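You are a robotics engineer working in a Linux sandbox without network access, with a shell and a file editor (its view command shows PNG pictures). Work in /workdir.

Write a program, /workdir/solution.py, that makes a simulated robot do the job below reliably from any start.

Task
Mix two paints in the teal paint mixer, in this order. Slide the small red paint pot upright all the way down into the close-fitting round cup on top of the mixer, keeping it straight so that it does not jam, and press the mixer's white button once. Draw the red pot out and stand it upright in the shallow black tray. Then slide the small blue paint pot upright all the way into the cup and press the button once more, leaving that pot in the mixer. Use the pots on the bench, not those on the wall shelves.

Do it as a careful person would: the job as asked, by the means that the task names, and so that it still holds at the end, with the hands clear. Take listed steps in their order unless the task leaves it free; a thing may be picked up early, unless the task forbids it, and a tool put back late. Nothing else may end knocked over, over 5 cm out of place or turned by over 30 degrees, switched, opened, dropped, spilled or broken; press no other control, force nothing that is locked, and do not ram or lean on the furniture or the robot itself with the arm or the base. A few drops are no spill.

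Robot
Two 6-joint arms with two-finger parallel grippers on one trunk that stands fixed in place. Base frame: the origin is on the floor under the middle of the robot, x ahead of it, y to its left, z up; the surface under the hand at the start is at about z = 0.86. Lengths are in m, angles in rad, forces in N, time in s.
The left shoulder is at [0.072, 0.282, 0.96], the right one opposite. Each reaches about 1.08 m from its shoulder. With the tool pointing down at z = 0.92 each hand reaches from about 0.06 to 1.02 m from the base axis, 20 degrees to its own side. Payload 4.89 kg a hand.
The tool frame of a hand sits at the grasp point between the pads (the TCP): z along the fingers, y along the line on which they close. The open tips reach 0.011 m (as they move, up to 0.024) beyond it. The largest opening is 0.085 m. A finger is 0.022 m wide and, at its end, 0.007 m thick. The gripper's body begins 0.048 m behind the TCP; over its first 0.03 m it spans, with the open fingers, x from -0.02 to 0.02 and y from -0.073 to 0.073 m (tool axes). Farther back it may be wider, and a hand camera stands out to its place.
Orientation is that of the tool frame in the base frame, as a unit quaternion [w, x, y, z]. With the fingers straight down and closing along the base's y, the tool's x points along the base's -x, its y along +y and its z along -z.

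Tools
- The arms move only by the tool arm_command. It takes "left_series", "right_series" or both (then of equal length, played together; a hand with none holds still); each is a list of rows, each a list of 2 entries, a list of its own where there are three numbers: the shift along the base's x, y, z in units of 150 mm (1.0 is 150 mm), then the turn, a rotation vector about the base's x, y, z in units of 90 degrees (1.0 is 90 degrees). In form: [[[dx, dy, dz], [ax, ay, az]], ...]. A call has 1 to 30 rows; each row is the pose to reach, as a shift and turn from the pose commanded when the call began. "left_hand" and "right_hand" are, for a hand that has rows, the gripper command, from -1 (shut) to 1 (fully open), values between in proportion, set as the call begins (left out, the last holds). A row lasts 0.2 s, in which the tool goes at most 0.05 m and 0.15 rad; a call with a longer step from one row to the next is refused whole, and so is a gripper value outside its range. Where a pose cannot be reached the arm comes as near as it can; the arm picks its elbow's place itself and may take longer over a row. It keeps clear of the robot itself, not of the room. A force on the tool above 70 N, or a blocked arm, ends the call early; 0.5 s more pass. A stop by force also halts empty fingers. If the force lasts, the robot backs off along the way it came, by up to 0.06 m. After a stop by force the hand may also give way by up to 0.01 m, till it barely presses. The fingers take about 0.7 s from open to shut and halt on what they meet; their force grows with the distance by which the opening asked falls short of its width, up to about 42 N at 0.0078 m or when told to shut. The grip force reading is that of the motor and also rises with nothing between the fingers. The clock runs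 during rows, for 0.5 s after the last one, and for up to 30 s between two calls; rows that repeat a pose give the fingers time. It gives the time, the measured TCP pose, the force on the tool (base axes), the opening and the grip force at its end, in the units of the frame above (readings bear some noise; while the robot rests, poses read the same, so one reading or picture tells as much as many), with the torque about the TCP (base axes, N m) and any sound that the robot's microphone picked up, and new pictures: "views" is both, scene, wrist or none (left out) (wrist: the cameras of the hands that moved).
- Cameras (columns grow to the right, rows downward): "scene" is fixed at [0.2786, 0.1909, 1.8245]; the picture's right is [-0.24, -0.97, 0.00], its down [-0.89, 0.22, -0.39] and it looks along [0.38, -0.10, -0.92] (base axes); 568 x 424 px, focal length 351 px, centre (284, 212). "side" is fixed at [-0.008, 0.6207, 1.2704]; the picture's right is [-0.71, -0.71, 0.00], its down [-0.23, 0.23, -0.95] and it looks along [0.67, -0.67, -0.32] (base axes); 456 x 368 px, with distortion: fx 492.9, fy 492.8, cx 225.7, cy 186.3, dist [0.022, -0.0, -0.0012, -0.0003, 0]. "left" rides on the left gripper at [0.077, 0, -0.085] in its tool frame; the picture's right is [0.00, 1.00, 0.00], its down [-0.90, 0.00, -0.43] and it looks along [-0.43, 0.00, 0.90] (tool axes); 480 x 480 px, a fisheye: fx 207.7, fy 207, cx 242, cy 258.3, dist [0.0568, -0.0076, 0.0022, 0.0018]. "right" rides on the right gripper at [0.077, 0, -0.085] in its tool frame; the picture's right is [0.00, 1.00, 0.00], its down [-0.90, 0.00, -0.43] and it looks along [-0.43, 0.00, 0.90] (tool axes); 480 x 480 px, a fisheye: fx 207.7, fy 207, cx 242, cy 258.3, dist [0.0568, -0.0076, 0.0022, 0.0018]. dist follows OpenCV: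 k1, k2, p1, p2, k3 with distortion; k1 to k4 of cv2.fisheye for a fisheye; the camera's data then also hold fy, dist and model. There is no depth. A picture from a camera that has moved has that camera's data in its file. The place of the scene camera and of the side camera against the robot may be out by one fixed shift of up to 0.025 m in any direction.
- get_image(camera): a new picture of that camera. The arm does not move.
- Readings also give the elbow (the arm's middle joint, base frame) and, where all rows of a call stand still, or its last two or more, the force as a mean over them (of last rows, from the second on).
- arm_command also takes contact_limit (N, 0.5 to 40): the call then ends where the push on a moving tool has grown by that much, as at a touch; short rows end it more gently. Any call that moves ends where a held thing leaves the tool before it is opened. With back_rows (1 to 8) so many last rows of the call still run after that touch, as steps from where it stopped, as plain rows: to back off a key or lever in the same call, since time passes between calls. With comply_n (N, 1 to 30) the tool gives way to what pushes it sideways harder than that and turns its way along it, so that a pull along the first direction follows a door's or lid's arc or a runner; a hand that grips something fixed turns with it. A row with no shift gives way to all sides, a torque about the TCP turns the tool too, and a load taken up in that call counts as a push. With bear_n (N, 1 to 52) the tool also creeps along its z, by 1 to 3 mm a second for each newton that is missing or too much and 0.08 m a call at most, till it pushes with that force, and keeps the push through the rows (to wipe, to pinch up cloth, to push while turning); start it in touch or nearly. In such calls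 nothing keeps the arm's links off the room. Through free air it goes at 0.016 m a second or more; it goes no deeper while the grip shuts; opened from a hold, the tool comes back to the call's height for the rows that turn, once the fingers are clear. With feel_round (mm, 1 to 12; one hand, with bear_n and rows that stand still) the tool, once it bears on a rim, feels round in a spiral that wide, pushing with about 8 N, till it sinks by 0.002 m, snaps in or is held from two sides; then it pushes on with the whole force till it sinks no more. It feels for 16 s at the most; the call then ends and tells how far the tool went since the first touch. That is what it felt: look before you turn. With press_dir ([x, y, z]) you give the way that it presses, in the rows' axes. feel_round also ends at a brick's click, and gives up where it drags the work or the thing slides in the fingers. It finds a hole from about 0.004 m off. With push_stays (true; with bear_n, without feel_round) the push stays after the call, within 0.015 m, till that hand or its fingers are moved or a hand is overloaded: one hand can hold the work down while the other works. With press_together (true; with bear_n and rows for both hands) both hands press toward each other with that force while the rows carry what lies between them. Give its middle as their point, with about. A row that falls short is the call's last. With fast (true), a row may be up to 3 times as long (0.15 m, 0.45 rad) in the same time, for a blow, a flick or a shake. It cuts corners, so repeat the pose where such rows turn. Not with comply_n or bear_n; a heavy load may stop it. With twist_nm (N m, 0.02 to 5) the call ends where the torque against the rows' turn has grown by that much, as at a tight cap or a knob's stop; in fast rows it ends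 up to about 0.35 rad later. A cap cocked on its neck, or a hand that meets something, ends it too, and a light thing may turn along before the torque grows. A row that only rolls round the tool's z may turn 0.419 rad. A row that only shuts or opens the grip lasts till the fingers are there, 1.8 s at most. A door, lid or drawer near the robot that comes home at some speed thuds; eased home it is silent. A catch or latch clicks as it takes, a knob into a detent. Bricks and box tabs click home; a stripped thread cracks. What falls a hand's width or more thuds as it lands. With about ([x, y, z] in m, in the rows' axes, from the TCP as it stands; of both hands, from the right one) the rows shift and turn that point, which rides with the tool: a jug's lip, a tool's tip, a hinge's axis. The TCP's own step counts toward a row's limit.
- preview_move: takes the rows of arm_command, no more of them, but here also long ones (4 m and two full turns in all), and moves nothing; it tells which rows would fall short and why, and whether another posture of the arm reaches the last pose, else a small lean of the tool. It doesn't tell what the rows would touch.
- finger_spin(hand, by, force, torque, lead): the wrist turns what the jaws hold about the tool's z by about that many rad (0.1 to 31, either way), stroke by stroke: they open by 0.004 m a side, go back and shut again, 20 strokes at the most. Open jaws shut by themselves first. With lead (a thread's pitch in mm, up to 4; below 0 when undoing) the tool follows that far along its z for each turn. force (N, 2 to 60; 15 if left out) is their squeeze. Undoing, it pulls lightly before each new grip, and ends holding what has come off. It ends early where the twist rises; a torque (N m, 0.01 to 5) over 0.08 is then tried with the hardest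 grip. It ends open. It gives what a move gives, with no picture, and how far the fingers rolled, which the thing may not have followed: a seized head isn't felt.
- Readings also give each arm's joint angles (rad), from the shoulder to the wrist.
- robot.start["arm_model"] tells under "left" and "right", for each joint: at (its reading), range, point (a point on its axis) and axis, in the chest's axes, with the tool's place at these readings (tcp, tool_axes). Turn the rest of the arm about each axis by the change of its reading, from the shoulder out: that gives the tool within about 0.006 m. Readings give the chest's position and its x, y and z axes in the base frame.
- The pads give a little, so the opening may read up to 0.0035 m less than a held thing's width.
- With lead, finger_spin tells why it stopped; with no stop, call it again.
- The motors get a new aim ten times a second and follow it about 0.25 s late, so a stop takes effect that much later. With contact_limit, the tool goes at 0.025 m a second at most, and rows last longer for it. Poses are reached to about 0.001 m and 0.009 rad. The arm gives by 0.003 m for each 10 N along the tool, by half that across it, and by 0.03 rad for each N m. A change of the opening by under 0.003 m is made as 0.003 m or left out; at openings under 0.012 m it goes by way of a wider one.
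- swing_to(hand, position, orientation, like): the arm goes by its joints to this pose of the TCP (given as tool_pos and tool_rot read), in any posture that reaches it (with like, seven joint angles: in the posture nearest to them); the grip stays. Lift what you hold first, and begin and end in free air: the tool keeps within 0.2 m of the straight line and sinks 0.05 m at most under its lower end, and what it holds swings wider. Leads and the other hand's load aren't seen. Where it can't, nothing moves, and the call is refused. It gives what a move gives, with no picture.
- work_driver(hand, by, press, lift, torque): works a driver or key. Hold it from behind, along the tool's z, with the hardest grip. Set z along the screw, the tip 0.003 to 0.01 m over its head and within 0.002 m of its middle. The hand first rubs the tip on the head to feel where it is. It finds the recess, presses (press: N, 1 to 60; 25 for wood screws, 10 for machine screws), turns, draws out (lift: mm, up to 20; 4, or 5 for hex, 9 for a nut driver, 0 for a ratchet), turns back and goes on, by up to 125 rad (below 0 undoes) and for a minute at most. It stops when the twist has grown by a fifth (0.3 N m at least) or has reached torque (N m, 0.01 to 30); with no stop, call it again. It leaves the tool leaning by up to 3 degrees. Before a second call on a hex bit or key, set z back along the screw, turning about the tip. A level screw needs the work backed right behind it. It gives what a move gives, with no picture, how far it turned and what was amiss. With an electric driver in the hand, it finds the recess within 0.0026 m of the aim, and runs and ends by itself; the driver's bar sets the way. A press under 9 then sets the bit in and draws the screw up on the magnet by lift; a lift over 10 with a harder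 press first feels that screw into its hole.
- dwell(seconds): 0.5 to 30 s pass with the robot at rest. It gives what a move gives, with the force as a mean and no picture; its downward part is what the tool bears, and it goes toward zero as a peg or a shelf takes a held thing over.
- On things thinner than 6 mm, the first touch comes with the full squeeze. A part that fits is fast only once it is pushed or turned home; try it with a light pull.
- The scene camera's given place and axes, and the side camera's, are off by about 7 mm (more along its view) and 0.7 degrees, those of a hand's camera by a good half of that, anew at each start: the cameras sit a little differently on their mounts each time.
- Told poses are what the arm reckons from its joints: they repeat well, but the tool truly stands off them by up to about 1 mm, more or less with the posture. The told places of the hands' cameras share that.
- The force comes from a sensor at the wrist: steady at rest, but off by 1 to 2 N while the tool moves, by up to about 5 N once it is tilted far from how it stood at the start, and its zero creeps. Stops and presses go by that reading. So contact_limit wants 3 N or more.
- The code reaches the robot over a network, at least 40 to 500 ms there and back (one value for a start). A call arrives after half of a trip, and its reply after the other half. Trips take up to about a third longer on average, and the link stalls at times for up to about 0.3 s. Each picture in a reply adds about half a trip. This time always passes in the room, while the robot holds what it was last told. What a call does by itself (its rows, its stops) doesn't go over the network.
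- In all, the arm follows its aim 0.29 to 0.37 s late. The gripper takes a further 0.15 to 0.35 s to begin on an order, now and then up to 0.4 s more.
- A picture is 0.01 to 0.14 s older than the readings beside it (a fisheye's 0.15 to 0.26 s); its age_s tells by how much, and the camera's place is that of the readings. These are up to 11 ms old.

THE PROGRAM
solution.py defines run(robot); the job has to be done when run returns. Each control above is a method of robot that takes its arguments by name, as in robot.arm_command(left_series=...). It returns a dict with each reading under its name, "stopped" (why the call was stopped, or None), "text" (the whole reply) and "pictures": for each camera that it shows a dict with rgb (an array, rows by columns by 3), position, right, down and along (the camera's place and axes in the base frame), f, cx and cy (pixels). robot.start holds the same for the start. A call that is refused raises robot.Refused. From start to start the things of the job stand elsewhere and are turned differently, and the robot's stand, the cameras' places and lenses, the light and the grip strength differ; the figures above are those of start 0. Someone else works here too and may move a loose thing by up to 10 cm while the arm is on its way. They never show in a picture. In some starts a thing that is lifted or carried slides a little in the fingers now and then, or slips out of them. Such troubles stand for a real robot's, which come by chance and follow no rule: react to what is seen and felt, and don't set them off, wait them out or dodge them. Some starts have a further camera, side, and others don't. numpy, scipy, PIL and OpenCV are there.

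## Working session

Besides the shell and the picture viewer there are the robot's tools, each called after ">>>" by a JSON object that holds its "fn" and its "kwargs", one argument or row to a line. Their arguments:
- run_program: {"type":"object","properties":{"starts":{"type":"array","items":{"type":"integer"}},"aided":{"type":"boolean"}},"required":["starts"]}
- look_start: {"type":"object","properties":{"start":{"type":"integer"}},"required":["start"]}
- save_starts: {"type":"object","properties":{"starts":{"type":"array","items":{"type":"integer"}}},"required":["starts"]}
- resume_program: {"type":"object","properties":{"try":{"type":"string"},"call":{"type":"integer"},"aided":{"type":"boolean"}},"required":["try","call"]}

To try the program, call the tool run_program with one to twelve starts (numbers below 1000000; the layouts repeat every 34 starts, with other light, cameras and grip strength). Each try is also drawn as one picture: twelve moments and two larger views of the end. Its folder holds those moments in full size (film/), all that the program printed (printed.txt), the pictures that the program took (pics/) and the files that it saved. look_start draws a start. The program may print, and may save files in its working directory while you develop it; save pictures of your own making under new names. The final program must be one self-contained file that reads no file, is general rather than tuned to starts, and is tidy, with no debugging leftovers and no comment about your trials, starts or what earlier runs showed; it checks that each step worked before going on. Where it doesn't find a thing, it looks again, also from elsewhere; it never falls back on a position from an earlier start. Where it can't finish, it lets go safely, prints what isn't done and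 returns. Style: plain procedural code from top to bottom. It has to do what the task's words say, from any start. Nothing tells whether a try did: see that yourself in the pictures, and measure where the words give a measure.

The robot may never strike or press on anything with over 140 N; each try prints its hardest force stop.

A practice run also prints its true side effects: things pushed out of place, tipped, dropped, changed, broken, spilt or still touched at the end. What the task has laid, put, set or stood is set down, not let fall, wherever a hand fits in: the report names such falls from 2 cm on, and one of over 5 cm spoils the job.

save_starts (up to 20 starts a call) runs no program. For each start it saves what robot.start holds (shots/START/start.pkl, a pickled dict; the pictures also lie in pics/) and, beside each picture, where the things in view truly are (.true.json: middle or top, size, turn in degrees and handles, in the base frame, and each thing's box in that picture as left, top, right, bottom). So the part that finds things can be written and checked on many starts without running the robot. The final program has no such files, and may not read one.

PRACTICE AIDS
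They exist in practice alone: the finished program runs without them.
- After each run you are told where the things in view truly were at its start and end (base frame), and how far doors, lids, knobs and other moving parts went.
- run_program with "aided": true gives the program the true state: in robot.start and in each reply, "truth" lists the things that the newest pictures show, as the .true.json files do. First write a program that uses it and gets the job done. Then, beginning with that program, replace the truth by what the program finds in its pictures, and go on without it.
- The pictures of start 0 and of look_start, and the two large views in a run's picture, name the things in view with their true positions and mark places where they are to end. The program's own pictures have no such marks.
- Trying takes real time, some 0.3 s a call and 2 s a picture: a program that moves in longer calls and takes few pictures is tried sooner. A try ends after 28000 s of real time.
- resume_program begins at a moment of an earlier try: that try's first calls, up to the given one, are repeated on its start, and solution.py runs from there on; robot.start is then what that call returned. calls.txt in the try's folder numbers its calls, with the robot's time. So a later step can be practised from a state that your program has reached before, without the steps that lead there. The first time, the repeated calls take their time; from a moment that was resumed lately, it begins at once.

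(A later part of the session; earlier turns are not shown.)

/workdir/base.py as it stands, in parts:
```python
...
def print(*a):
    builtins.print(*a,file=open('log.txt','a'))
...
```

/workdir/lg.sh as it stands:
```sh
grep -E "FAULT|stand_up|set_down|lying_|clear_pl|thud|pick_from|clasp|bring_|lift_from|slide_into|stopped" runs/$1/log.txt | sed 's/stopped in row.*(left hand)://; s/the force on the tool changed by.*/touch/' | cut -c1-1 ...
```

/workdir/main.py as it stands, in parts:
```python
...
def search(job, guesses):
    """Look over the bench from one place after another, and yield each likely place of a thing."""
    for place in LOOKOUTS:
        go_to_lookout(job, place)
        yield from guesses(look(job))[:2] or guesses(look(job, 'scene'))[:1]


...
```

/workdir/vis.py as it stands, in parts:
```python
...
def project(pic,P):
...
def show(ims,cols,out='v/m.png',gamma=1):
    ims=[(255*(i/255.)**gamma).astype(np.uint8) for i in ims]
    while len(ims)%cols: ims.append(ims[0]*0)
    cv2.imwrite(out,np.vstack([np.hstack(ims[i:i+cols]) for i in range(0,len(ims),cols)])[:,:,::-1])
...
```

>>> {"fn": "run_program", "kwargs": {
  "starts": [11,12,13,14,15,16,18,19],
  "aided": true
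}}

```text
start 11: the program ran to its end; ended at 198 s after 147 calls; force stops 0; side effects: none; picture: runs/023_start11/film.png
truly, at the start (base frame, m): bright paint pot middle [0.478, -0.082, 0.883], turned 102.0 degrees; paint mixer cup top [0.935, -0.01, 0.926], turned -90.0 degrees; paint mixer shake button middle [0.865, 0.02, 0.923], slid to -0.0 (shut 0.0, open 0.002); badge tray inside top [0.52, -0.255, 0.863], turned 0.0 degrees; bright paint pot middle [0.719, 0.09, 0.883], turned 172.0 degrees; raw robot casting middle [0.655, 0.21, 0.896], turned -90.0 degrees; raw dragon casting middle [0.655, 0.3, 0.913], turned -90.0 degrees; sponge middle [0.52, 0.38, 0.876]; curing box start button middle [0.77, 0.28, 0.903], slid to -0.0 (shut 0.0, open 0.002); curing box hood middle [0.914, 0.21, 0.985], turned to -0.0 degrees (shut 0.0, open 85.0); water jug middle [0.595, 0.52, 0.932], turned -90.0 degrees; badge press lever middle [0.798, -0.2, 1.191], turned to -0.0 degrees (shut 0.0, open 35.0)
truly, at the end (base frame, m): bright paint pot middle [0.52, -0.254, 0.887], turned -54.0 degrees; paint mixer cup top [0.935, -0.01, 0.926], turned -53.0 degrees; paint mixer shake button middle [0.865, 0.02, 0.923], slid to -0.0 (shut 0.0, open 0.002); badge tray inside top [0.52, -0.255, 0.863], turned 0.0 degrees; bright paint pot middle [0.934, -0.01, 0.949], turned -21.0 degrees; raw robot casting middle [0.655, 0.21, 0.896], turned -90.0 degrees; raw dragon casting middle [0.655, 0.3, 0.913], turned -90.0 degrees; sponge middle [0.52, 0.38, 0.876]; curing box start button middle [0.77, 0.28, 0.903], slid to -0.0 (shut 0.0, open 0.002); bright paint pot middle [0.735, -0.095, 0.883], turned 0.0 degrees; night bus bagged disc middle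 [0.556, -0.549, 0.876], turned -86.0 degrees; slow tide bagged disc middle [0.555, -0.55, 0.865], turned -90.0 degrees
truly, parts that move: paint mixer shake button slides from 0 (shut) to 2 (open) mm: -0 at the start, -0 to 2.5 on the way, -0 at the end; curing box start button slides from 0 (shut) to 2 (open) mm: -0 at the start, -0 to -0 on the way, -0 at the end; curing box hood turns from 0 (shut) to 85 (open) degrees: -0 at the start, -0 to -0 on the way, -0 at the end; badge press lever turns from 0 (shut) to 35 (open) degrees: -0 at the start, -0 to -0 on the way, -0 at the end; badge press ram slides from 0 (shut) to 87 (open) mm: -0 at the start, -0 to -0 on the way, -0 at the end; paint mixer spinning cup turns from 0 (shut) to 360 (open) degrees: 0 at the start, -1574.4 to 1.3 on the way, -1117.3 at the end; sleeve sealer dwell knob turns from 0 (shut) to 60 (open) degrees: 0 at the start, 0 to 0 on the way, 0 at the end

start 12: the program ran to its end; ended at 225 s after 132 calls; force stops 2, the hardest at 75 N; side effects: paint was dropped, not set down; bright paint pot was let fall 11 cm into its place; picture: runs/023_start12/film.png
truly, at the start (base frame, m): bright paint pot middle [0.468, 0.162, 0.883], turned -147.0 degrees; paint mixer cup top [0.935, -0.06, 0.926], turned -90.0 degrees; paint mixer shake button middle [0.865, -0.03, 0.923], slid to -0.0 (shut 0.0, open 0.002); badge tray inside top [0.52, -0.149, 0.863], turned 0.0 degrees; bright paint pot middle [0.449, 0.094, 0.883], turned -23.0 degrees; badge press lever middle [0.798, -0.25, 1.191], turned to -0.0 degrees (shut 0.0, open 35.0); sponge middle [0.52, 0.33, 0.876]; raw dragon casting middle [0.655, 0.25, 0.913], turned -90.0 degrees; raw robot casting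 middle [0.655, 0.16, 0.896], turned -90.0 degrees; badge press ram middle [0.82, -0.25, 1.043], slid to -0.0 (shut 0.0, open 0.087); badge tray middle [0.52, -0.149, 0.87], turned 0.0 degrees; water jug middle [0.595, 0.47, 0.932], turned -90.0 degrees; badge blank middle [0.635, -0.209, 0.862], turned -90.0 degrees; curing box start button middle [0.77, 0.23, 0.903], slid to -0.0 (shut 0.0, open 0.002); badge blank middle [0.635, -0.129, 0.862], turned -90.0 degrees; bright paint pot middle [0.735, 0.011, 0.883], turned 0.0 degrees
truly, at the end (base frame, m): bright paint pot middle [0.553, -0.113, 0.88], turned 107.0 degrees; paint mixer cup top [0.935, -0.06, 0.926], turned -54.0 degrees; paint mixer shake button middle [0.865, -0.03, 0.923], slid to -0.0 (shut 0.0, open 0.002); badge tray inside top [0.521, -0.149, 0.863], turned 0.0 degrees; bright paint pot middle [0.449, 0.094, 0.883], turned -23.0 degrees; raw robot casting middle [0.655, 0.16, 0.896], turned -90.0 degrees; sponge middle [0.52, 0.33, 0.876]; raw dragon casting middle [0.655, 0.25, 0.913], turned -90.0 degrees; badge tray middle [0.521, -0.149, 0.87], turned 0.0 degrees; bright paint pot middle [0.735, 0.011, 0.883], turned 0.0 degrees; curing box start button middle [0.77, 0.23, 0.903], slid to -0.0 (shut 0.0, open 0.002); badge blank middle [0.635, -0.129, 0.862], turned -90.0 degrees; water jug middle [0.595, 0.47, 0.932], turned -90.0 degrees; night bus bagged disc middle [0.556, -0.599, 0.876], turned -86.0 degrees; slow tide bagged disc middle [0.555, -0.6, 0.865], turned -90.0 degrees
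truly, parts that move: paint mixer shake button slides from 0 (shut) to 2 (open) mm: -0 at the start, -0 to 2.5 on the way, -0 at the end; badge press lever turns from 0 (shut) to 35 (open) degrees: -0 at the start, -0 to -0 on the way, -0 at the end; badge press ram slides from 0 (shut) to 87 (open) mm: -0 at the start, -0 to -0 on the way, -0 at the end; curing box start button slides from 0 (shut) to 2 (open) mm: -0 at the start, -0 to -0 on the way, -0 at the end; curing box hood turns from 0 (shut) to 85 (open) degrees: -0 at the start, -0 to -0 on the way, -0 at the end; paint mixer spinning cup turns from 0 (shut) to 360 (open) degrees: 0 at the start, 0 to 964.5 on the way, 323.7 at the end; ultrasonic bath start button slides from 0 (shut) to 2 (open) mm: -0 at the start, -0 to -0 on the way, -0 at the end; sleeve sealer dwell knob turns from 0 (shut) to 60 (open) degrees: 0 at the start, 0 to 0 on the way, 0 at the end
Stopped: the red pot could not be stood in the tray. Not done: red pot into the tray, blue pot into the cup, mix the blue paint.

start 13: the program ran to its end; ended at 368 s after 186 calls; force stops 0; side effects: none; picture: runs/023_start13/film.png
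truly, at the start (base frame, m): bright paint pot middle [0.499, 0.202, 0.883], turned -126.0 degrees; paint mixer cup top [0.935, -0.06, 0.926], turned -90.0 degrees; paint mixer shake button middle [0.865, -0.03, 0.923], slid to -0.0 (shut 0.0, open 0.002); badge tray inside top [0.52, -0.268, 0.863], turned 0.0 degrees; bright paint pot middle [0.563, 0.038, 0.883], turned -89.0 degrees; sponge middle [0.52, 0.33, 0.876]; raw robot casting middle [0.655, 0.16, 0.896], turned -90.0 degrees; raw dragon casting middle [0.655, 0.25, 0.913], turned -90.0 degrees
truly, at the end (base frame, m): bright paint pot middle [0.462, 0.164, 0.883], turned -36.0 degrees; paint mixer cup top [0.935, -0.06, 0.926], turned -12.0 degrees; paint mixer shake button middle [0.865, -0.03, 0.923], slid to -0.0 (shut 0.0, open 0.002); badge tray inside top [0.523, -0.268, 0.863], turned 0.0 degrees; bright paint pot middle [0.563, 0.038, 0.883], turned -89.0 degrees; raw robot casting middle [0.655, 0.16, 0.896], turned -90.0 degrees; sponge middle [0.52, 0.33, 0.876]; raw dragon casting middle [0.655, 0.25, 0.913], turned -90.0 degrees; curing box start button middle [0.77, 0.23, 0.903], slid to -0.0 (shut 0.0, open 0.002); water jug middle [0.595, 0.47, 0.932], turned -90.0 degrees; bright paint pot middle [0.735, -0.108, 0.883], turned 0.0 degrees; night bus bagged disc middle [0.556, -0.599, 0.876], turned -86.0 degrees; slow tide bagged disc middle [0.555, -0.6, 0.865], turned -90.0 degrees
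truly, parts that move: paint mixer shake button slides from 0 (shut) to 2 (open) mm: -0 at the start, -0 to 2.5 on the way, -0 at the end; curing box start button slides from 0 (shut) to 2 (open) mm: -0 at the start, -0 to -0 on the way, -0 at the end; badge press ram slides from 0 (shut) to 87 (open) mm: -0 at the start, -0 to -0 on the way, -0 at the end; badge press lever turns from 0 (shut) to 35 (open) degrees: -0 at the start, -0 to -0 on the way, -0 at the end; curing box hood turns from 0 (shut) to 85 (open) degrees: -0 at the start, -0 to -0 on the way, -0 at the end; paint mixer spinning cup turns from 0 (shut) to 360 (open) degrees: 0 at the start, -308 to 543.9 on the way, 281.8 at the end; sleeve sealer dwell knob turns from 0 (shut) to 60 (open) degrees: 0 at the start, 0 to 0 on the way, 0 at the end; ultrasonic bath start button slides from 0 (shut) to 2 (open) mm: -0 at the start, -0 to -0 on the way, -0 at the end
Stopped: the red pot could not be stood in the tray. Not done: red pot into the tray, blue pot into the cup, mix the blue paint.

start 14: the program ran to its end; ended at 435 s after 240 calls; force stops 0; side effects: paint was dropped, not set down; bright paint pot was let fall 11 cm into its place; picture: runs/023_start14/film.png
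truly, at the start (base frame, m): bright paint pot middle [0.591, 0.112, 0.883], turned -124.0 degrees; paint mixer cup top [0.985, -0.06, 0.926], turned -90.0 degrees; paint mixer shake button middle [0.915, -0.03, 0.923], slid to -0.0 (shut 0.0, open 0.002); badge tray inside top [0.622, -0.23, 0.863], turned 0.0 degrees; bright paint pot middle [0.593, 0.024, 0.883], turned 124.0 degrees; badge press lever middle [0.848, -0.25, 1.191], turned to -0.0 degrees (shut 0.0, open 35.0); badge tray middle [0.622, -0.23, 0.87], turned 0.0 degrees; badge press ram middle [0.87, -0.25, 1.043], slid to -0.0 (shut 0.0, open 0.087); badge blank middle [0.737, -0.29, 0.862], turned -90.0 degrees; badge blank middle [0.737, -0.21, 0.862], turned -90.0 degrees
truly, at the end (base frame, m): bright paint pot middle [1.112, -0.041, 0.876], turned -92.0 degrees; paint mixer cup top [0.985, -0.06, 0.926], turned 17.0 degrees; paint mixer shake button middle [0.915, -0.03, 0.923], slid to -0.0 (shut 0.0, open 0.002); badge tray inside top [0.622, -0.23, 0.863], turned 0.0 degrees; bright paint pot middle [0.593, 0.024, 0.883], turned 124.0 degrees; sponge middle [0.57, 0.33, 0.876]; raw robot casting middle [0.705, 0.16, 0.896], turned -90.0 degrees; raw dragon casting middle [0.705, 0.25, 0.913], turned -90.0 degrees; curing box start button middle [0.82, 0.23, 0.903], slid to -0.0 (shut 0.0, open 0.002); water jug middle [0.645, 0.47, 0.932], turned -90.0 degrees
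truly, parts that move: paint mixer shake button slides from 0 (shut) to 2 (open) mm: -0 at the start, -0 to 2.5 on the way, -0 at the end; badge press lever turns from 0 (shut) to 35 (open) degrees: -0 at the start, -0 to -0 on the way, -0 at the end; badge press ram slides from 0 (shut) to 87 (open) mm: -0 at the start, -0 to -0 on the way, -0 at the end; curing box start button slides from 0 (shut) to 2 (open) mm: -0 at the start, -0 to -0 on the way, -0 at the end; curing box hood turns from 0 (shut) to 85 (open) degrees: -0 at the start, -0 to -0 on the way, -0 at the end; sleeve sealer dwell knob turns from 0 (shut) to 60 (open) degrees: 0 at the start, 0 to 0 on the way, 0 at the end; paint mixer spinning cup turns from 0 (shut) to 360 (open) degrees: 0 at the start, -0.6 to 1007.4 on the way, 973.2 at the end; ultrasonic bath start button slides from 0 (shut) to 2 (open) mm: -0 at the start, -0 to -0 on the way, -0 at the end
Stopped: the red pot was not found where the hand can take it. Not done: red pot into the tray, blue pot into the cup, mix the blue paint.

start 15: the program ran to its end; ended at 392 s after 265 calls; force stops 0; side effects: paint on the floor; paint was dropped, not set down; picture: runs/023_start15/film.png
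truly, at the start (base frame, m): bright paint pot middle [0.659, 0.107, 0.883], turned -113.0 degrees; paint mixer cup top [0.885, -0.01, 0.926], turned -90.0 degrees; paint mixer shake button middle [0.815, 0.02, 0.923], slid to -0.0 (shut 0.0, open 0.002); badge tray inside top [0.515, -0.18, 0.863], turned 0.0 degrees; bright paint pot middle [0.548, -0.029, 0.883], turned -177.0 degrees; badge press lever middle [0.748, -0.2, 1.191], turned to -0.0 degrees (shut 0.0, open 35.0); raw robot casting middle [0.605, 0.21, 0.896], turned -90.0 degrees; raw dragon casting middle [0.605, 0.3, 0.913], turned -90.0 degrees; badge press ram middle [0.77, -0.2, 1.043], slid to -0.0 (shut 0.0, open 0.087); badge tray middle [0.515, -0.18, 0.87], turned 0.0 degrees; sponge middle [0.47, 0.38, 0.876]; curing box start button middle [0.72, 0.28, 0.903], slid to -0.0 (shut 0.0, open 0.002)
truly, at the end (base frame, m): bright paint pot middle [0.022, -0.438, 0.016], turned 117.0 degrees; paint mixer cup top [0.885, -0.01, 0.926], turned -159.0 degrees; paint mixer shake button middle [0.815, 0.02, 0.923], slid to -0.0 (shut 0.0, open 0.002); badge tray inside top [0.518, -0.18, 0.863], turned 0.0 degrees; bright paint pot middle [0.548, -0.029, 0.883], turned -177.0 degrees; raw robot casting middle [0.605, 0.21, 0.896], turned -90.0 degrees; raw dragon casting middle [0.605, 0.3, 0.913], turned -90.0 degrees; sponge middle [0.47, 0.38, 0.876]; curing box start button middle [0.72, 0.28, 0.903], slid to -0.0 (shut 0.0, open 0.002); bright paint pot middle [0.73, -0.02, 0.883], turned 0.0 degrees; badge tray middle [0.518, -0.18, 0.87], turned 0.0 degrees; night bus bagged disc middle [0.506, -0.549, 0.876], turned -86.0 degrees; badge blank middle [0.63, -0.16, 0.862], turned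 -90.0 degrees; slow tide bagged disc middle [0.505, -0.55, 0.865], turned -90.0 degrees; curing box hood middle [0.864, 0.21, 0.985], turned to -0.0 degrees (shut 0.0, open 85.0); badge press lever middle [0.748, -0.2, 1.191], turned to -0.0 degrees (shut 0.0, open 35.0)
truly, parts that move: paint mixer shake button slides from 0 (shut) to 2 (open) mm: -0 at the start, -0 to 2.5 on the way, -0 at the end; badge press lever turns from 0 (shut) to 35 (open) degrees: -0 at the start, -0 to -0 on the way, -0 at the end; badge press ram slides from 0 (shut) to 87 (open) mm: -0 at the start, -0 to -0 on the way, -0 at the end; curing box start button slides from 0 (shut) to 2 (open) mm: -0 at the start, -0 to -0 on the way, -0 at the end; paint mixer spinning cup turns from 0 (shut) to 360 (open) degrees: 0 at the start, -282.9 to 643.5 on the way, 428.6 at the end; curing box hood turns from 0 (shut) to 85 (open) degrees: -0 at the start, -0 to -0 on the way, -0 at the end; sleeve sealer dwell knob turns from 0 (shut) to 60 (open) degrees: 0 at the start, 0 to 0 on the way, 0 at the end; ultrasonic bath start button slides from 0 (shut) to 2 (open) mm: -0 at the start, -0 to -0 on the way, -0 at the end
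Stopped: the red pot was not found where the hand can take it. Not done: red pot into the tray, blue pot into the cup, mix the blue paint.

start 16: the program ran to its end; ended at 250 s after 151 calls; force stops 0; side effects: none; picture: runs/023_start16/film.png
truly, at the start (base frame, m): bright paint pot middle [0.433, 0.352, 0.883], turned 88.0 degrees; paint mixer cup top [0.935, -0.01, 0.926], turned -90.0 degrees; paint mixer shake button middle [0.865, 0.02, 0.923], slid to -0.0 (shut 0.0, open 0.002); badge tray inside top [0.52, -0.086, 0.863], turned 0.0 degrees; bright paint pot middle [0.64, 0.053, 0.883], turned -22.0 degrees; badge press lever middle [0.798, -0.2, 1.191], turned to -0.0 degrees (shut 0.0, open 35.0); badge tray middle [0.52, -0.086, 0.87], turned 0.0 degrees; badge blank middle [0.635, -0.146, 0.862], turned -90.0 degrees; badge blank middle [0.635, -0.066, 0.862], turned -90.0 degrees; badge press ram middle [0.82, -0.2, 1.043], slid to -0.0 (shut 0.0, open 0.087); raw robot casting middle [0.655, 0.21, 0.896], turned -90.0 degrees; sponge middle [0.52, 0.38, 0.876]; raw dragon casting middle [0.655, 0.3, 0.913], turned -90.0 degrees
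truly, at the end (base frame, m): bright paint pot middle [0.521, -0.085, 0.887], turned -96.0 degrees; paint mixer cup top [0.935, -0.01, 0.926], turned -158.0 degrees; paint mixer shake button middle [0.865, 0.02, 0.923], slid to -0.0 (shut 0.0, open 0.002); badge tray inside top [0.52, -0.086, 0.863], turned 0.0 degrees; bright paint pot middle [0.935, -0.01, 0.949], turned 31.0 degrees; raw robot casting middle [0.655, 0.21, 0.896], turned -90.0 degrees; badge tray middle [0.52, -0.086, 0.87], turned 0.0 degrees; raw dragon casting middle [0.655, 0.3, 0.913], turned -90.0 degrees; sponge middle [0.52, 0.38, 0.876]; badge blank middle [0.635, -0.066, 0.862], turned -90.0 degrees; bright paint pot middle [0.735, 0.074, 0.883], turned 0.0 degrees; badge blank middle [0.635, -0.146, 0.862], turned -90.0 degrees; curing box start button middle [0.77, 0.28, 0.903], slid to -0.0 (shut 0.0, open 0.002); night bus bagged disc middle [0.556, -0.549, 0.876], turned -86.0 degrees; slow tide bagged disc middle [0.555, -0.55, 0.865], turned -90.0 degrees
truly, parts that move: paint mixer shake button slides from 0 (shut) to 2 (open) mm: -0 at the start, -0 to 2.5 on the way, -0 at the end; badge press lever turns from 0 (shut) to 35 (open) degrees: -0 at the start, -0 to -0 on the way, -0 at the end; badge press ram slides from 0 (shut) to 87 (open) mm: -0 at the start, -0 to -0 on the way, -0 at the end; curing box start button slides from 0 (shut) to 2 (open) mm: -0 at the start, -0 to -0 on the way, -0 at the end; paint mixer spinning cup turns from 0 (shut) to 360 (open) degrees: 0 at the start, -1487.7 to 450 on the way, -651.9 at the end; curing box hood turns from 0 (shut) to 85 (open) degrees: -0 at the start, -0 to -0 on the way, -0 at the end; ultrasonic bath start button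 slides from 0 (shut) to 2 (open) mm: -0 at the start, -0 to -0 on the way, -0 at the end; sleeve sealer dwell knob turns from 0 (shut) to 60 (open) degrees: 0 at the start, 0 to 0 on the way, 0 at the end

start 18: the program ran to its end; ended at 148 s after 117 calls; force stops 0; side effects: paint was dropped, not set down; bright paint pot was let fall 12 cm into its place; picture: runs/023_start18/film.png
truly, at the start (base frame, m): bright paint pot middle [0.659, -0.036, 0.883], turned -40.0 degrees; paint mixer cup top [0.885, -0.01, 0.926], turned -90.0 degrees; paint mixer shake button middle [0.815, 0.02, 0.923], slid to -0.0 (shut 0.0, open 0.002); badge tray inside top [0.516, -0.18, 0.863], turned 0.0 degrees; bright paint pot middle [0.554, -0.019, 0.883], turned 101.0 degrees; badge press lever middle [0.748, -0.2, 1.191], turned to -0.0 degrees (shut 0.0, open 35.0); raw robot casting middle [0.605, 0.21, 0.896], turned -90.0 degrees; raw dragon casting middle [0.605, 0.3, 0.913], turned -90.0 degrees; sponge middle [0.47, 0.38, 0.876]; curing box start button middle [0.72, 0.28, 0.903], slid to -0.0 (shut 0.0, open 0.002); badge tray middle [0.516, -0.18, 0.87], turned 0.0 degrees; badge press ram middle [0.77, -0.2, 1.043], slid to -0.0 (shut 0.0, open 0.087); water jug middle [0.545, 0.52, 0.932], turned -90.0 degrees; curing box hood middle [0.864, 0.21, 0.985], turned to -0.0 degrees (shut 0.0, open 85.0); badge blank middle [0.631, -0.24, 0.862], turned -90.0 degrees; badge blank middle [0.631, -0.16, 0.862], turned -90.0 degrees
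truly, at the end (base frame, m): bright paint pot middle [0.647, -0.035, 0.883], turned 137.0 degrees; paint mixer cup top [0.885, -0.01, 0.926], turned 142.0 degrees; paint mixer shake button middle [0.815, 0.02, 0.923], slid to -0.0 (shut 0.0, open 0.002); badge tray inside top [0.516, -0.18, 0.863], turned 0.0 degrees; bright paint pot middle [0.554, -0.019, 0.883], turned 101.0 degrees; raw robot casting middle [0.605, 0.21, 0.896], turned -90.0 degrees; raw dragon casting middle [0.605, 0.3, 0.913], turned -90.0 degrees; sponge middle [0.47, 0.38, 0.876]; curing box start button middle [0.72, 0.28, 0.903], slid to -0.0 (shut 0.0, open 0.002); bright paint pot middle [0.731, -0.02, 0.883], turned 0.0 degrees; badge tray middle [0.516, -0.18, 0.87], turned 0.0 degrees; night bus bagged disc middle [0.506, -0.549, 0.876], turned -86.0 degrees; badge blank middle [0.631, -0.16, 0.862], turned -90.0 degrees; slow tide bagged disc middle [0.505, -0.55, 0.865], turned -90.0 degrees; curing box hood middle [0.864, 0.21, 0.985], turned to -0.0 degrees (shut 0.0, open 85.0); badge press lever middle [0.748, -0.2, 1.191], turned to -0.0 degrees (shut 0.0, open 35.0)
truly, parts that move: paint mixer shake button slides from 0 (shut) to 2 (open) mm: -0 at the start, -0 to 2.5 on the way, -0 at the end; badge press lever turns from 0 (shut) to 35 (open) degrees: -0 at the start, -0 to -0 on the way, -0 at the end; curing box start button slides from 0 (shut) to 2 (open) mm: -0 at the start, -0 to -0 on the way, -0 at the end; badge press ram slides from 0 (shut) to 87 (open) mm: -0 at the start, -0 to -0 on the way, -0 at the end; curing box hood turns from 0 (shut) to 85 (open) degrees: -0 at the start, -0 to -0 on the way, -0 at the end; paint mixer spinning cup turns from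 0 (shut) to 360 (open) degrees: 0 at the start, -109.6 to 819.1 on the way, 127.6 at the end; sleeve sealer dwell knob turns from 0 (shut) to 60 (open) degrees: 0 at the start, 0 to 0 on the way, 0 at the end
Stopped: the red pot could not be stood in the tray. Not done: red pot into the tray, blue pot into the cup, mix the blue paint.

start 19: the program ran to its end; ended at 454 s after 219 calls; force stops 0; side effects: paint was dropped, not set down; bright paint pot was let fall 11 cm into its place; picture: runs/023_start19/film.png
truly, at the start (base frame, m): bright paint pot middle [0.39, 0.096, 0.883], turned -89.0 degrees; paint mixer cup top [0.885, -0.06, 0.926], turned -90.0 degrees; paint mixer shake button middle [0.815, -0.03, 0.923], slid to -0.0 (shut 0.0, open 0.002); badge tray inside top [0.47, -0.153, 0.863], turned 0.0 degrees; bright paint pot middle [0.532, 0.034, 0.883], turned -91.0 degrees; badge press lever middle [0.748, -0.25, 1.191], turned to -0.0 degrees (shut 0.0, open 35.0); raw robot casting middle [0.605, 0.16, 0.896], turned -90.0 degrees; raw dragon casting middle [0.605, 0.25, 0.913], turned -90.0 degrees; curing box start button middle [0.72, 0.23, 0.903], slid to -0.0 (shut 0.0, open 0.002); sponge middle [0.47, 0.33, 0.876]; badge tray middle [0.47, -0.153, 0.87], turned 0.0 degrees; bright paint pot middle [0.685, 0.007, 0.883], turned 0.0 degrees; badge press ram middle [0.77, -0.25, 1.043], slid to -0.0 (shut 0.0, open 0.087); curing box hood middle [0.864, 0.16, 0.985], turned to -0.0 degrees (shut 0.0, open 85.0); water jug middle [0.545, 0.47, 0.932], turned -90.0 degrees; badge blank middle [0.585, -0.213, 0.862], turned -90.0 degrees
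truly, at the end (base frame, m): bright paint pot middle [0.473, -0.155, 0.887], turned -105.0 degrees; paint mixer cup top [0.885, -0.06, 0.926], turned 57.0 degrees; paint mixer shake button middle [0.815, -0.03, 0.923], slid to -0.0 (shut 0.0, open 0.002); badge tray inside top [0.47, -0.154, 0.863], turned 0.0 degrees; bright paint pot middle [0.885, -0.059, 0.949], turned 79.0 degrees; raw robot casting middle [0.605, 0.16, 0.896], turned -90.0 degrees; raw dragon casting middle [0.605, 0.25, 0.913], turned -90.0 degrees; sponge middle [0.47, 0.33, 0.876]; bright paint pot middle [0.685, 0.007, 0.883], turned 0.0 degrees; curing box start button middle [0.72, 0.23, 0.903], slid to -0.0 (shut 0.0, open 0.002); badge tray middle [0.47, -0.154, 0.87], turned 0.0 degrees; badge blank middle [0.585, -0.133, 0.862], turned -90.0 degrees; night bus bagged disc middle [0.506, -0.599, 0.876], turned -86.0 degrees; water jug middle [0.545, 0.47, 0.932], turned -90.0 degrees; slow tide bagged disc middle [0.505, -0.6, 0.865], turned -90.0 degrees; curing box hood middle [0.864, 0.16, 0.985], turned to -0.0 degrees (shut 0.0, open 85.0)
truly, parts that move: paint mixer shake button slides from 0 (shut) to 2 (open) mm: -0 at the start, -0 to 2.5 on the way, -0 at the end; badge press lever turns from 0 (shut) to 35 (open) degrees: -0 at the start, -0 to -0 on the way, -0 at the end; curing box start button slides from 0 (shut) to 2 (open) mm: -0 at the start, -0 to -0 on the way, -0 at the end; badge press ram slides from 0 (shut) to 87 (open) mm: -0 at the start, -0 to -0 on the way, -0 at the end; curing box hood turns from 0 (shut) to 85 (open) degrees: -0 at the start, -0 to -0 on the way, -0 at the end; ultrasonic bath start button slides from 0 (shut) to 2 (open) mm: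 -0 at the start, -0 to -0 on the way, -0 at the end; paint mixer spinning cup turns from 0 (shut) to 360 (open) degrees: 0 at the start, -1227.3 to 1.5 on the way, -1227.3 at the end; sleeve sealer dwell knob turns from 0 (shut) to 60 (open) degrees: 0 at the start, 0 to 0 on the way, 0 at the end
```

```bash
cd /workdir && for s in 12 13 18; do echo == $s; sed -n '/unload_mixer/,$p' runs/023_start$s/log.txt | sed -n '/FAULT now/,$p' | grep -v "pic \|pot_guesses\|find_lid\|clearest" | sed 's/stopped in row.*(left hand)://; s/the force on the tool changed by.*/touch/' | cut -c1-130 | tail -32; done
```

```text
== 12
     #112 arm_c t 183.9 [0.8705, -0.1719, 1.0274] F [-0.5, 1.1, 0.7] gap 0.0368  the force on the tool passed its limit at 75 N (t
    #114 arm_c t 186.8 [0.7336, -0.0598, 1.0241] F [-0.9, -0.3, -0.4] gap 0.0356 
   -> pick_from_mixer = True
  locate_tray [ 0.521 -0.149  0.864]
   #115 arm_c t 190.0 [0.4211, -0.1484, 1.0202] F [-0.1, 0.3, 0.3] gap 0.0356 
   -> tray_guesses [ 0.521 -0.149  0.864] 0.240 = [array([ 0.521, -0.149,  0.878]), array([ 0.461, -0.149,  0.878])]
  -> locate_tray = [ 0.521 -0.149  0.864]
  #117 arm_c t 192.6 [0.5144, -0.1494, 1.0193] F [-1.2, -0.3, 0.1] gap 0.0356 
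  -> tray_guesses [ 0.521 -0.149  0.864] 0.120 = []
  fetch red
  locate_tray [ 0.521 -0.149  0.864]
   #119 arm_c t 195.0 [0.4206, -0.1491, 1.0205] F [-0.2, -0.2, -0.1] gap 0.0356 
   -> tray_guesses [ 0.521 -0.149  0.864] 0.240 = [array([ 0.521, -0.149,  0.878]), array([ 0.461, -0.149,  0.878])]
  -> locate_tray = [ 0.521 -0.149  0.864]
  #121 arm_c t 197.5 [0.5143, -0.1488, 1.02] F [-0.6, 0.2, 0.0] gap 0.0356 
  -> tray_guesses [ 0.521 -0.149  0.864] 0.120 = []
  fetch red
  locate_tray [ 0.521 -0.149  0.864]
   #123 arm_c t 199.9 [0.421, -0.1487, 1.0204] F [-0.3, 0.2, -0.1] gap 0.0356 
   -> tray_guesses [ 0.521 -0.149  0.864] 0.240 = [array([ 0.521, -0.149,  0.878]), array([ 0.461, -0.149,  0.878])]
  -> locate_tray = [ 0.521 -0.149  0.864]
  #125 arm_c t 202.4 [0.5145, -0.1495, 1.0193] F [-1.3, 0.4, -0.3] gap 0.0356 
  -> tray_guesses [ 0.521 -0.149  0.864] 0.120 = []
 withdraw
  set_down [0.4525 0.2437 0.906 ] 67.679
   #127 arm_c t 207.7 [0.4492, 0.2375, 1.018] F [-1.0, -1.9, 0.2] gap 0.0356 
   #128 arm_c t 209.5 [0.45, 0.2375, 0.9455] F [-1.5, -0.9, 1.0] gap 0.0356 
   #129 arm_c t 215.0 [0.45, 0.2368, 0.8847] F [-1.1, -1.1, 2.2] gap 0.0356  touch
   #130 arm_c t 217.8 [0.45, 0.2368, 0.8847] F [-1.2, -1.5, 1.3] gap 0.0416 
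   #131 arm_c t 220.2 [0.45, 0.2365, 1.0201] F [-0.9, -1.4, 0.1] gap 0.0416 
  -> set_down = True
  #132 arm_c t 224.8 [0.46, 0.1205, 1.1199] F [-0.6, 0.2, -1.0] gap 0.0416 
== 13
  #167 arm_c t 338.4 [0.517, -0.2659, 1.0205] F [-0.5, 1.2, -2.2] gap 0.032 
  -> tray_guesses [ 0.524 -0.266  0.864] 0.120 = []
  fetch red
  locate_tray [ 0.524 -0.266  0.864]
   #169 arm_c t 340.6 [0.4242, -0.2655, 1.0202] F [-0.2, 0.7, -3.4] gap 0.032 
   -> tray_guesses [ 0.524 -0.266  0.864] 0.240 = [array([ 0.524, -0.266,  0.878]), array([ 0.452, -0.269,  0.878])]
  -> locate_tray = [ 0.524 -0.266  0.864]
  #171 arm_c t 342.8 [0.5171, -0.266, 1.0199] F [-0.6, 0.9, -3.5] gap 0.032 
  -> tray_guesses [ 0.524 -0.266  0.864] 0.120 = []
  fetch red
  locate_tray [ 0.524 -0.266  0.864]
   #173 arm_c t 344.9 [0.4241, -0.2663, 1.0195] F [-0.4, 1.3, -2.9] gap 0.032 
   -> tray_guesses [ 0.524 -0.266  0.864] 0.240 = [array([ 0.524, -0.266,  0.878]), array([ 0.455, -0.269,  0.878])]
  -> locate_tray = [ 0.524 -0.266  0.864]
  #175 arm_c t 347.1 [0.5168, -0.2663, 1.0205] F [-0.5, 1.4, -2.8] gap 0.032 
  -> tray_guesses [ 0.524 -0.266  0.864] 0.120 = []
  fetch red
  locate_tray [ 0.524 -0.266  0.864]
   #177 arm_c t 349.2 [0.4242, -0.2659, 1.0195] F [-0.1, 0.9, -3.1] gap 0.032 
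   -> tray_guesses [ 0.524 -0.266  0.864] 0.240 = [array([ 0.524, -0.266,  0.878]), array([ 0.455, -0.269,  0.878])]
  -> locate_tray = [ 0.524 -0.266  0.864]
  #179 arm_c t 351.4 [0.5171, -0.266, 1.0208] F [-0.3, 0.3, -3.6] gap 0.032 
  -> tray_guesses [ 0.524 -0.266  0.864] 0.120 = []
 withdraw
  set_down [0.4622 0.1642 0.906 ] 13.238
   #181 arm_c t 355.5 [0.4546, 0.163, 1.0172] F [-0.3, 0.7, -2.9] gap 0.032 
   #182 arm_c t 357.2 [0.4562, 0.1623, 0.9453] F [0.1, 1.4, -2.5] gap 0.032 
   #183 arm_c t 361.2 [0.4555, 0.1622, 0.9042] F [-0.8, 0.7, -1.9] gap 0.032  touch
   #184 arm_c t 363.7 [0.4555, 0.1622, 0.9043] F [-0.9, 1.4, -1.4] gap 0.0415 
   #185 arm_c t 365.7 [0.4553, 0.1624, 1.0199] F [0.1, 1.5, -2.8] gap 0.0415 
  -> set_down = True
  #186 arm_c t 367.5 [0.4601, 0.1199, 1.1207] F [-0.1, 1.3, -2.3] gap 0.0415 
== 18
  #98 arm_c t 123.4 [0.5113, -0.1823, 1.0205] F [-2.2, -0.2, -3.3] gap 0.0324 
  -> tray_guesses [ 0.518 -0.182  0.864] 0.120 = []
  fetch red
  locate_tray [ 0.518 -0.182  0.864]
   #100 arm_c t 125.1 [0.418, -0.1822, 1.0196] F [-1.2, -0.1, -3.2] gap 0.0324 
   -> tray_guesses [ 0.518 -0.182  0.864] 0.240 = [array([ 0.518, -0.182,  0.878]), array([ 0.443, -0.182,  0.878])]
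  -> locate_tray = [ 0.518 -0.182  0.864]
  #102 arm_c t 126.9 [0.5112, -0.182, 1.0199] F [-1.8, -0.3, -3.6] gap 0.0324 
  -> tray_guesses [ 0.518 -0.182  0.864] 0.120 = []
  fetch red
  locate_tray [ 0.518 -0.182  0.864]
   #104 arm_c t 128.6 [0.4176, -0.1817, 1.0202] F [-1.6, -0.3, -3.3] gap 0.0324 
   -> tray_guesses [ 0.518 -0.182  0.864] 0.240 = [array([ 0.518, -0.182,  0.878]), array([ 0.443, -0.182,  0.878])]
  -> locate_tray = [ 0.518 -0.182  0.864]
  #106 arm_c t 130.4 [0.5112, -0.1821, 1.0203] F [-2.4, -0.3, -3.3] gap 0.0324 
  -> tray_guesses [ 0.518 -0.182  0.864] 0.120 = []
  fetch red
  locate_tray [ 0.518 -0.182  0.864]
   #108 arm_c t 132.1 [0.4181, -0.1823, 1.0191] F [-1.4, -0.1, -3.5] gap 0.0324 
   -> tray_guesses [ 0.518 -0.182  0.864] 0.240 = [array([ 0.518, -0.182,  0.878]), array([ 0.443, -0.182,  0.878])]
  -> locate_tray = [ 0.518 -0.182  0.864]
  #110 arm_c t 133.9 [0.5112, -0.1821, 1.0207] F [-2.0, -0.2, -3.3] gap 0.0324 
  -> tray_guesses [ 0.518 -0.182  0.864] 0.120 = []
 withdraw
  set_down [ 0.648  -0.0347  0.906 ] -5.883
   #112 arm_c t 136.2 [0.6401, -0.0336, 1.0179] F [-1.8, -0.1, -3.4] gap 0.0324 
   #113 arm_c t 137.6 [0.6414, -0.034, 0.9449] F [-2.0, -0.2, -2.9] gap 0.0324 
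   #114 arm_c t 141.6 [0.6414, -0.0345, 0.9039] F [-1.6, -0.5, -2.2] gap 0.0324  touch
   #115 arm_c t 144.1 [0.6413, -0.0345, 0.9039] F [-1.6, -0.3, -2.9] gap 0.0415 
   #116 arm_c t 146.0 [0.6413, -0.0347, 1.0198] F [-1.9, 0.1, -3.0] gap 0.0415 
  -> set_down = True
  #117 arm_c t 148.4 [0.4602, 0.1205, 1.1198] F [-1.2, -0.5, -2.5] gap 0.0415 
```

```bash
cd /workdir && sed -n '/pick_from_mixer red/,/-> pick_from_mixer/p' runs/023_start12/log.txt | cut -c1-220; for s in 12 14 15 19 18 13; do echo == $s; grep -A3 "FAULT now" runs/023_start$s/log.txt | cut -c1-100|head -4; sh lg.sh 023_start$s 34 | grep -v "pick_from_bench [rb]\|pick_from_mixer [rb]\|= \[\]"; done
```

```text
   pick_from_mixer red
    #109 arm_c t 179.4 [0.7364, -0.0607, 1.0265] F [-0.7, -0.1, 0.0] gap 0.0408 
    #110 pic 42 left
    -> find_lid red [ 0.9357 -0.0606  0.972 ] = [ 0.9007 -0.2112  0.9488]
    #111 arm_c t 182.2 [0.8508, -0.1667, 1.0247] F [-3.3, 4.3, 0.5] gap 0.0408 stopped in row 7 (left hand): the force on the tool passed its limit at 70 N (the readings
    grasp red [ 0.9007 -0.2112  0.9488] -4.000
     #112 arm_c t 183.9 [0.8705, -0.1719, 1.0274] F [-0.5, 1.1, 0.7] gap 0.0368 stopped in row 3 (left hand): the force on the tool passed its limit at 75 N (the readings
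     #113 pic 43 left
     -> find_lid red [ 0.9007 -0.2112  0.9488] = None
    #114 arm_c t 186.8 [0.7336, -0.0598, 1.0241] F [-0.9, -0.3, -0.4] gap 0.0356 
   -> pick_from_mixer = True
== 12
   FAULT now
   #88 arm_c t 140.8 [0.5136, -0.149, 0.9451] F [-0.4, 0.0, 0.5] gap 0.038 heard: thud 
   #89 arm_c t 142.9 [0.5139, -0.1489, 0.945] F [-0.3, 0.0, 0.3] gap 0.0 
   #90 arm_c t 145.3 [0.5139, -0.1489, 0.945] F [-0.5, -0.1, 0.2] gap 0.0 
 FAULT plan (10, 0.4)
   -> pick_from_bench = True
  slide_into_cup red
   #46 arm_c t 80.9 [0.9293, -0.0605, 0.9701] F [-0.7, -0.4, 1.0] gap 0.0324  touch
  -> slide_into_cup = True
  set_down [ 0.521 -0.149  0.864] 0.000
   FAULT now
   #88 arm_c t 140.8 [0.5136, -0.149, 0.9451] F [-0.4, 0.0, 0.5] gap 0.038 heard: thud 
  -> set_down = False
   -> pick_from_bench = False
    #111 arm_c t 182.2 [0.8508, -0.1667, 1.0247] F [-3.3, 4.3, 0.5] gap 0.0408  the force on the tool passed its limit at 70 N (the readings
     #112 arm_c t 183.9 [0.8705, -0.1719, 1.0274] F [-0.5, 1.1, 0.7] gap 0.0368  the force on the tool passed its limit at 75 N (the readings
   -> pick_from_mixer = True
  set_down [0.4525 0.2437 0.906 ] 67.679
   #129 arm_c t 215.0 [0.45, 0.2368, 0.8847] F [-1.1, -1.1, 2.2] gap 0.0356  touch
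  -> set_down = True
== 14
  FAULT now
  #72 arm_c t 100.4 [0.8511, -0.0594, 1.0232] F [0.4, 4.1, 1.3] gap 0.0384 heard: thud 
  #73 arm_c t 102.4 [0.851, -0.0597, 1.0236] F [0.8, 4.4, 1.1] gap 0.0 
  fetch red
 FAULT plan (5, 0.2)
   -> pick_from_bench = True
  slide_into_cup red
   #40 arm_c t 61.6 [0.9783, -0.0591, 0.9701] F [0.3, 4.4, 2.4] gap 0.0325  touch
  -> slide_into_cup = True
  FAULT now
  #72 arm_c t 100.4 [0.8511, -0.0594, 1.0232] F [0.4, 4.1, 1.3] gap 0.0384 heard: thud 
   -> pick_from_bench = False
   -> pick_from_mixer = False
   -> lying_on_mixer . red = [ 1.0318 -0.0457  0.941 ]
   -> clear_place . = [0.5811 0.15   0.86  ]
   bring_forward [ 1.0318 -0.0457  0.941 ] [0.5811 0.15   0.86  ]
    clasp [ 1.0318 -0.0457  0.95  ] -4.000 54
    -> clasp = False
   stand_up red [0.5811 0.15   0.86  ]
    -> lying_pots red = [(array([ 1.024, -0.3  ,  0.882]), 180)]
    -> lying_pots red = [(array([ 1.024, -0.3  ,  0.882]), 180)]
    -> lying_pots red = [(array([ 1.024, -0.3  ,  0.882]), 180)]
   -> pick_from_bench = False
   -> pick_from_mixer = False
   -> lying_on_mixer . red = [ 1.0316 -0.0461  0.941 ]
   -> clear_place . = [0.5811 0.15   0.86  ]
   bring_forward [ 1.0316 -0.0461  0.941 ] [0.5811 0.15   0.86  ]
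    clasp [ 1.0316 -0.0461  0.95  ] -4.000 54
== 15
   FAULT now
   #79 arm_c t 100.2 [0.4494, -0.1793, 1.019] F [0.3, 0.4, -0.7] gap 0.0325 
   #80 arm_c t 102.0 [0.4178, -0.1791, 1.0193] F [0.4, 0.0, 0.0] gap 0.038 heard: thud, thud, thud 
   #81 arm_c t 103.8 [0.4178, -0.1791, 1.0193] F [0.5, -0.4, -0.2] gap 0.0 
 FAULT plan (8, 0.9)
   -> pick_from_bench = True
  slide_into_cup red
   #40 arm_c t 55.8 [0.8794, -0.0106, 0.9708] F [-0.4, -0.2, 0.7] gap 0.032  touch
  -> slide_into_cup = True
   FAULT now
   #80 arm_c t 102.0 [0.4178, -0.1791, 1.0193] F [0.4, 0.0, 0.0] gap 0.038 heard: thud, thud, thud 
   -> pick_from_bench = False
   -> pick_from_mixer = False
   -> lying_on_mixer . red = None
   -> clear_place . = [0.4909 0.085  0.86  ]
   stand_up red [0.4909 0.085  0.86  ]
    -> lying_pots red = [(array([ 0.74 , -0.196,  0.882]), 84), (array([ 0.782, -0.14 ,  0.882]), 234), (array([ 0.622, -0.166,  0.882]), 186)]
    -> lying_pots red = [(array([ 1.01 , -0.328,  0.882]), 72), (array([ 0.962, -0.312,  0.882]), 72)]
    -> lying_pots red = [(array([ 0.74 , -0.196,  0.882]), 84), (array([ 0.638, -0.17 ,  0.882]), 18), (array([ 0.782, -0.14 ,  0.882]), 234)]
    -> lying_pots red = [(array([1.08 , 0.09 , 0.882]), 0)]
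    -> lying_pots red = [(array([ 0.74 , -0.196,  0.882]), 78), (array([ 0.782, -0.14 ,  0.882]), 234), (array([ 0.622, -0.166,  0.882]), 186)]
    -> lying_pots red = [(array([ 0.992, -0.374,  0.882]), 240), (array([ 0.588, -0.024,  0.882]), 198)]
   -> pick_from_bench = False
   -> pick_from_mixer = False
   -> lying_on_mixer . red = None
   -> clear_place . = [0.4909 0.085  0.86  ]
   stand_up red [0.4909 0.085  0.86  ]
== 19
  FAULT now
  #75 arm_c t 117.1 [0.4353, -0.1524, 1.02] F [0.2, 0.3, 0.3] gap 0.0325 
  #76 arm_c t 119.1 [0.4666, -0.1522, 1.0201] F [0.1, -0.1, 0.5] gap 0.0388 heard: thud 
  #77 arm_c t 121.2 [0.4666, -0.1522, 1.0201] F [0.2, -0.1, 0.5] gap 0.0 
 FAULT plan (7, 0.9)
   -> pick_from_bench = True
  slide_into_cup red
   #40 arm_c t 68.6 [0.8808, -0.0602, 0.9702] F [0.8, -0.3, 2.7] gap 0.0325  touch
  -> slide_into_cup = True
  FAULT now
  #76 arm_c t 119.1 [0.4666, -0.1522, 1.0201] F [0.1, -0.1, 0.5] gap 0.0388 heard: thud 
   -> pick_from_bench = False
   -> pick_from_mixer = False
   -> lying_on_mixer . red = None
   -> clear_place . = [0.4913 0.155  0.86  ]
   stand_up red [0.4913 0.155  0.86  ]
    -> lying_pots red = [(array([ 0.432, -0.186,  0.882]), 90)]
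    -> lying_pots red [ 0.432 -0.186  0.882] = [(array([ 0.43 , -0.19 ,  0.882]), 180)]
    lift_from_above [ 0.425 -0.19   0.888] 228.507 [0.4913 0.155  0.86  ]
     clasp [ 0.425 -0.19   0.888] 179.693 0
      #104 arm_c t 190.1 [0.4253, -0.1905, 0.9002] F [-0.6, 0.6, 0.4] gap 0.0467  touch
     -> clasp = False
    -> lift_from_above = False
    -> lying_pots red = [(array([ 0.434, -0.198,  0.882]), 270)]
    -> lying_pots red [ 0.434 -0.198  0.882] = [(array([ 0.43 , -0.192,  0.882]), 180)]
    lift_from_above [ 0.43  -0.192  0.901] 138.615 [0.4913 0.155  0.86  ]
     clasp [ 0.43  -0.192  0.901] 90.000 0
     -> clasp = True
    -> lift_from_above = True
    set_down [0.4913 0.155  0.86  ] 90 0
     #125 arm_c t 275.3 [0.4916, 0.1478, 0.8975] F [0.0, 0.1, 1.8] gap 0.0464  touch
    -> set_down = True
    -> lying_pots red = [(array([0.494, 0.152, 0.882]), 180)]
    -> lying_pots red [0.494 0.152 0.882] = [(array([0.494, 0.148, 0.882]), 180)]
    lift_from_above [0.489 0.148 0.888] 197.720 [0.4913 0.155  0.86  ]
== 18
   FAULT now
   #75 arm_c t 91.6 [0.6589, -0.0271, 1.0256] F [-1.3, 0.1, -3.4] gap 0.0319 
   #76 arm_c t 93.0 [0.5509, -0.0951, 1.023] F [-1.7, 0.4, -2.9] gap 0.0384 heard: thud 
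   #77 arm_c t 94.9 [0.5512, -0.0949, 1.0229] F [-1.5, 0.1, -2.9] gap 0.0 
 FAULT plan (5, 0.2)
   -> pick_from_bench = True
  slide_into_cup red
   #40 arm_c t 53.5 [0.8777, -0.0096, 0.9711] F [-1.8, 0.2, -1.3] gap 0.0324  touch
  -> slide_into_cup = True
   FAULT now
   #76 arm_c t 93.0 [0.5509, -0.0951, 1.023] F [-1.7, 0.4, -2.9] gap 0.0384 heard: thud 
   -> pick_from_bench = True
  set_down [ 0.648  -0.0347  0.906 ] -5.883
   #114 arm_c t 141.6 [0.6414, -0.0345, 0.9039] F [-1.6, -0.5, -2.2] gap 0.0324  touch
  -> set_down = True
== 13
  FAULT now
  #75 arm_c t 110.8 [0.4832, -0.266, 1.02] F [-0.8, 0.3, -2.8] gap 0.0316 
  #76 arm_c t 112.6 [0.5138, -0.2661, 1.02] F [-0.3, 0.2, -2.5] gap 0.0384 heard: thud 
  #77 arm_c t 114.7 [0.5138, -0.2662, 1.02] F [-0.5, 0.3, -2.8] gap 0.0 
 FAULT plan (7, 0.9)
   -> pick_from_bench = True
  slide_into_cup red
   #40 arm_c t 64.0 [0.9278, -0.06, 0.9709] F [-0.7, 0.1, -1.9] gap 0.0323  touch
  -> slide_into_cup = True
  FAULT now
  #76 arm_c t 112.6 [0.5138, -0.2661, 1.02] F [-0.3, 0.2, -2.5] gap 0.0384 heard: thud 
   -> pick_from_bench = False
   -> pick_from_mixer = False
   -> lying_on_mixer . red = None
   -> clear_place . = [ 0.5351 -0.095   0.86  ]
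   stand_up red [ 0.5351 -0.095   0.86  ]
    -> lying_pots red = [(array([ 0.574, -0.272,  0.882]), 12)]
    -> lying_pots red [ 0.574 -0.272  0.882] = [(array([ 0.56 , -0.262,  0.882]), 180)]
    lift_from_above [ 0.555 -0.262  0.888] 225.116 [ 0.5351 -0.095   0.86  ]
     clasp [ 0.555 -0.262  0.888] 179.756 0
     -> clasp = True
    -> lift_from_above = True
    set_down [ 0.4601 -0.095   0.86  ] 10 74
     #114 arm_c t 207.5 [0.4532, -0.096, 0.9065] F [-0.7, 1.0, -1.3] gap 0.0299  touch
    -> set_down = True
   -> pick_from_bench = False
   -> pick_from_mixer = False
   -> lying_on_mixer . red = None
   -> clear_place . = [0.5351 0.165  0.86  ]
   stand_up red [0.5351 0.165  0.86  ]
    -> lying_pots red = [(array([ 0.472, -0.096,  0.882]), 186)]
    -> lying_pots red [ 0.472 -0.096  0.882] = [(array([ 0.472, -0.096,  0.882]), 186)]
    lift_from_above [ 0.467  -0.0965  0.888 ] 226.305 [0.5351 0.165  0.86  ]
```

```bash
cd /workdir && sh lg.sh 023_start19 100 | tail -22; python - <<'E'
import pickle,numpy as np,main as M
from vis import show
import cv2
P=pickle.load(open('runs/023_start12/pics.pkl','rb')); p=P[42]; im=p['rgb'].copy()
u,v=M.project(p,np.array([[0.9007,-0.2112,0.9488]])); cv2.circle(im,(int(u[0]),int(v[0])),25,(0,255,0),1)
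P=pickle.load(open('runs/023_start13/pics.pkl','rb'))
import re
L=open('runs/023_start13/log.txt').read(); k=int(re.search(r'pic (\d+) left[^\n]*\n[^\n]*lying_pots red \[',L).group(1)); print([t for t in P[k]['truth'] if 'pot' in t['name']])
show([im,P[k]['rgb']],2,gamma=.7)
E
```

```text
    set_down [0.4913 0.155  0.86  ] 90 0
     #125 arm_c t 275.3 [0.4916, 0.1478, 0.8975] F [0.0, 0.1, 1.8] gap 0.0464  touch
    -> set_down = True
    -> lying_pots red = [(array([0.494, 0.152, 0.882]), 180)]
    -> lying_pots red [0.494 0.152 0.882] = [(array([0.494, 0.148, 0.882]), 180)]
    lift_from_above [0.489 0.148 0.888] 197.720 [0.4913 0.155  0.86  ]
     clasp [0.489 0.148 0.888] 179.823 0
     -> clasp = True
    -> lift_from_above = True
    set_down [0.4163 0.155  0.86  ] 10 74
     #145 arm_c t 341.4 [0.4094, 0.1533, 0.8917] F [1.3, 0.9, 0.9] gap 0.0316  touch
    -> set_down = True
   pick_from_bench red
   -> pick_from_bench = True
  set_down [ 0.473 -0.155  0.864] 0.000
   #169 arm_c t 382.3 [0.4662, -0.1551, 0.9082] F [-0.8, 0.4, 1.2] gap 0.0316  touch
  -> set_down = True
   pick_from_bench blue
   -> pick_from_bench = True
  slide_into_cup blue
   #193 arm_c t 418.7 [0.8793, -0.0601, 0.9712] F [0.4, 0.0, 0.8] gap 0.0328  touch
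  -> slide_into_cup = True
[{'name': 'bright paint pot', 'centre': [0.575, -0.261, 0.889], 'size': [0.033, 0.033, 0.046], 'yaw': -60.0, 'tilt': 60, 'foot_top_z': [0.857, 0.921]}, {'name': 'bright paint pot', 'centre': [0.563, 0.038, 0.883], 'size': [0.033, 0.033, 0.046], 'yaw': -89.0, 'tilt': 0, 'foot_top_z': [0.86, 0.906]}, {'name': 'bright paint pot', 'centre': [0.735, -0.108, 0.883], 'size': [0.033, 0.033, 0.046], 'yaw': 0.0, 'tilt': 0, 'foot_top_z': [0.86, 0.906]}]
```

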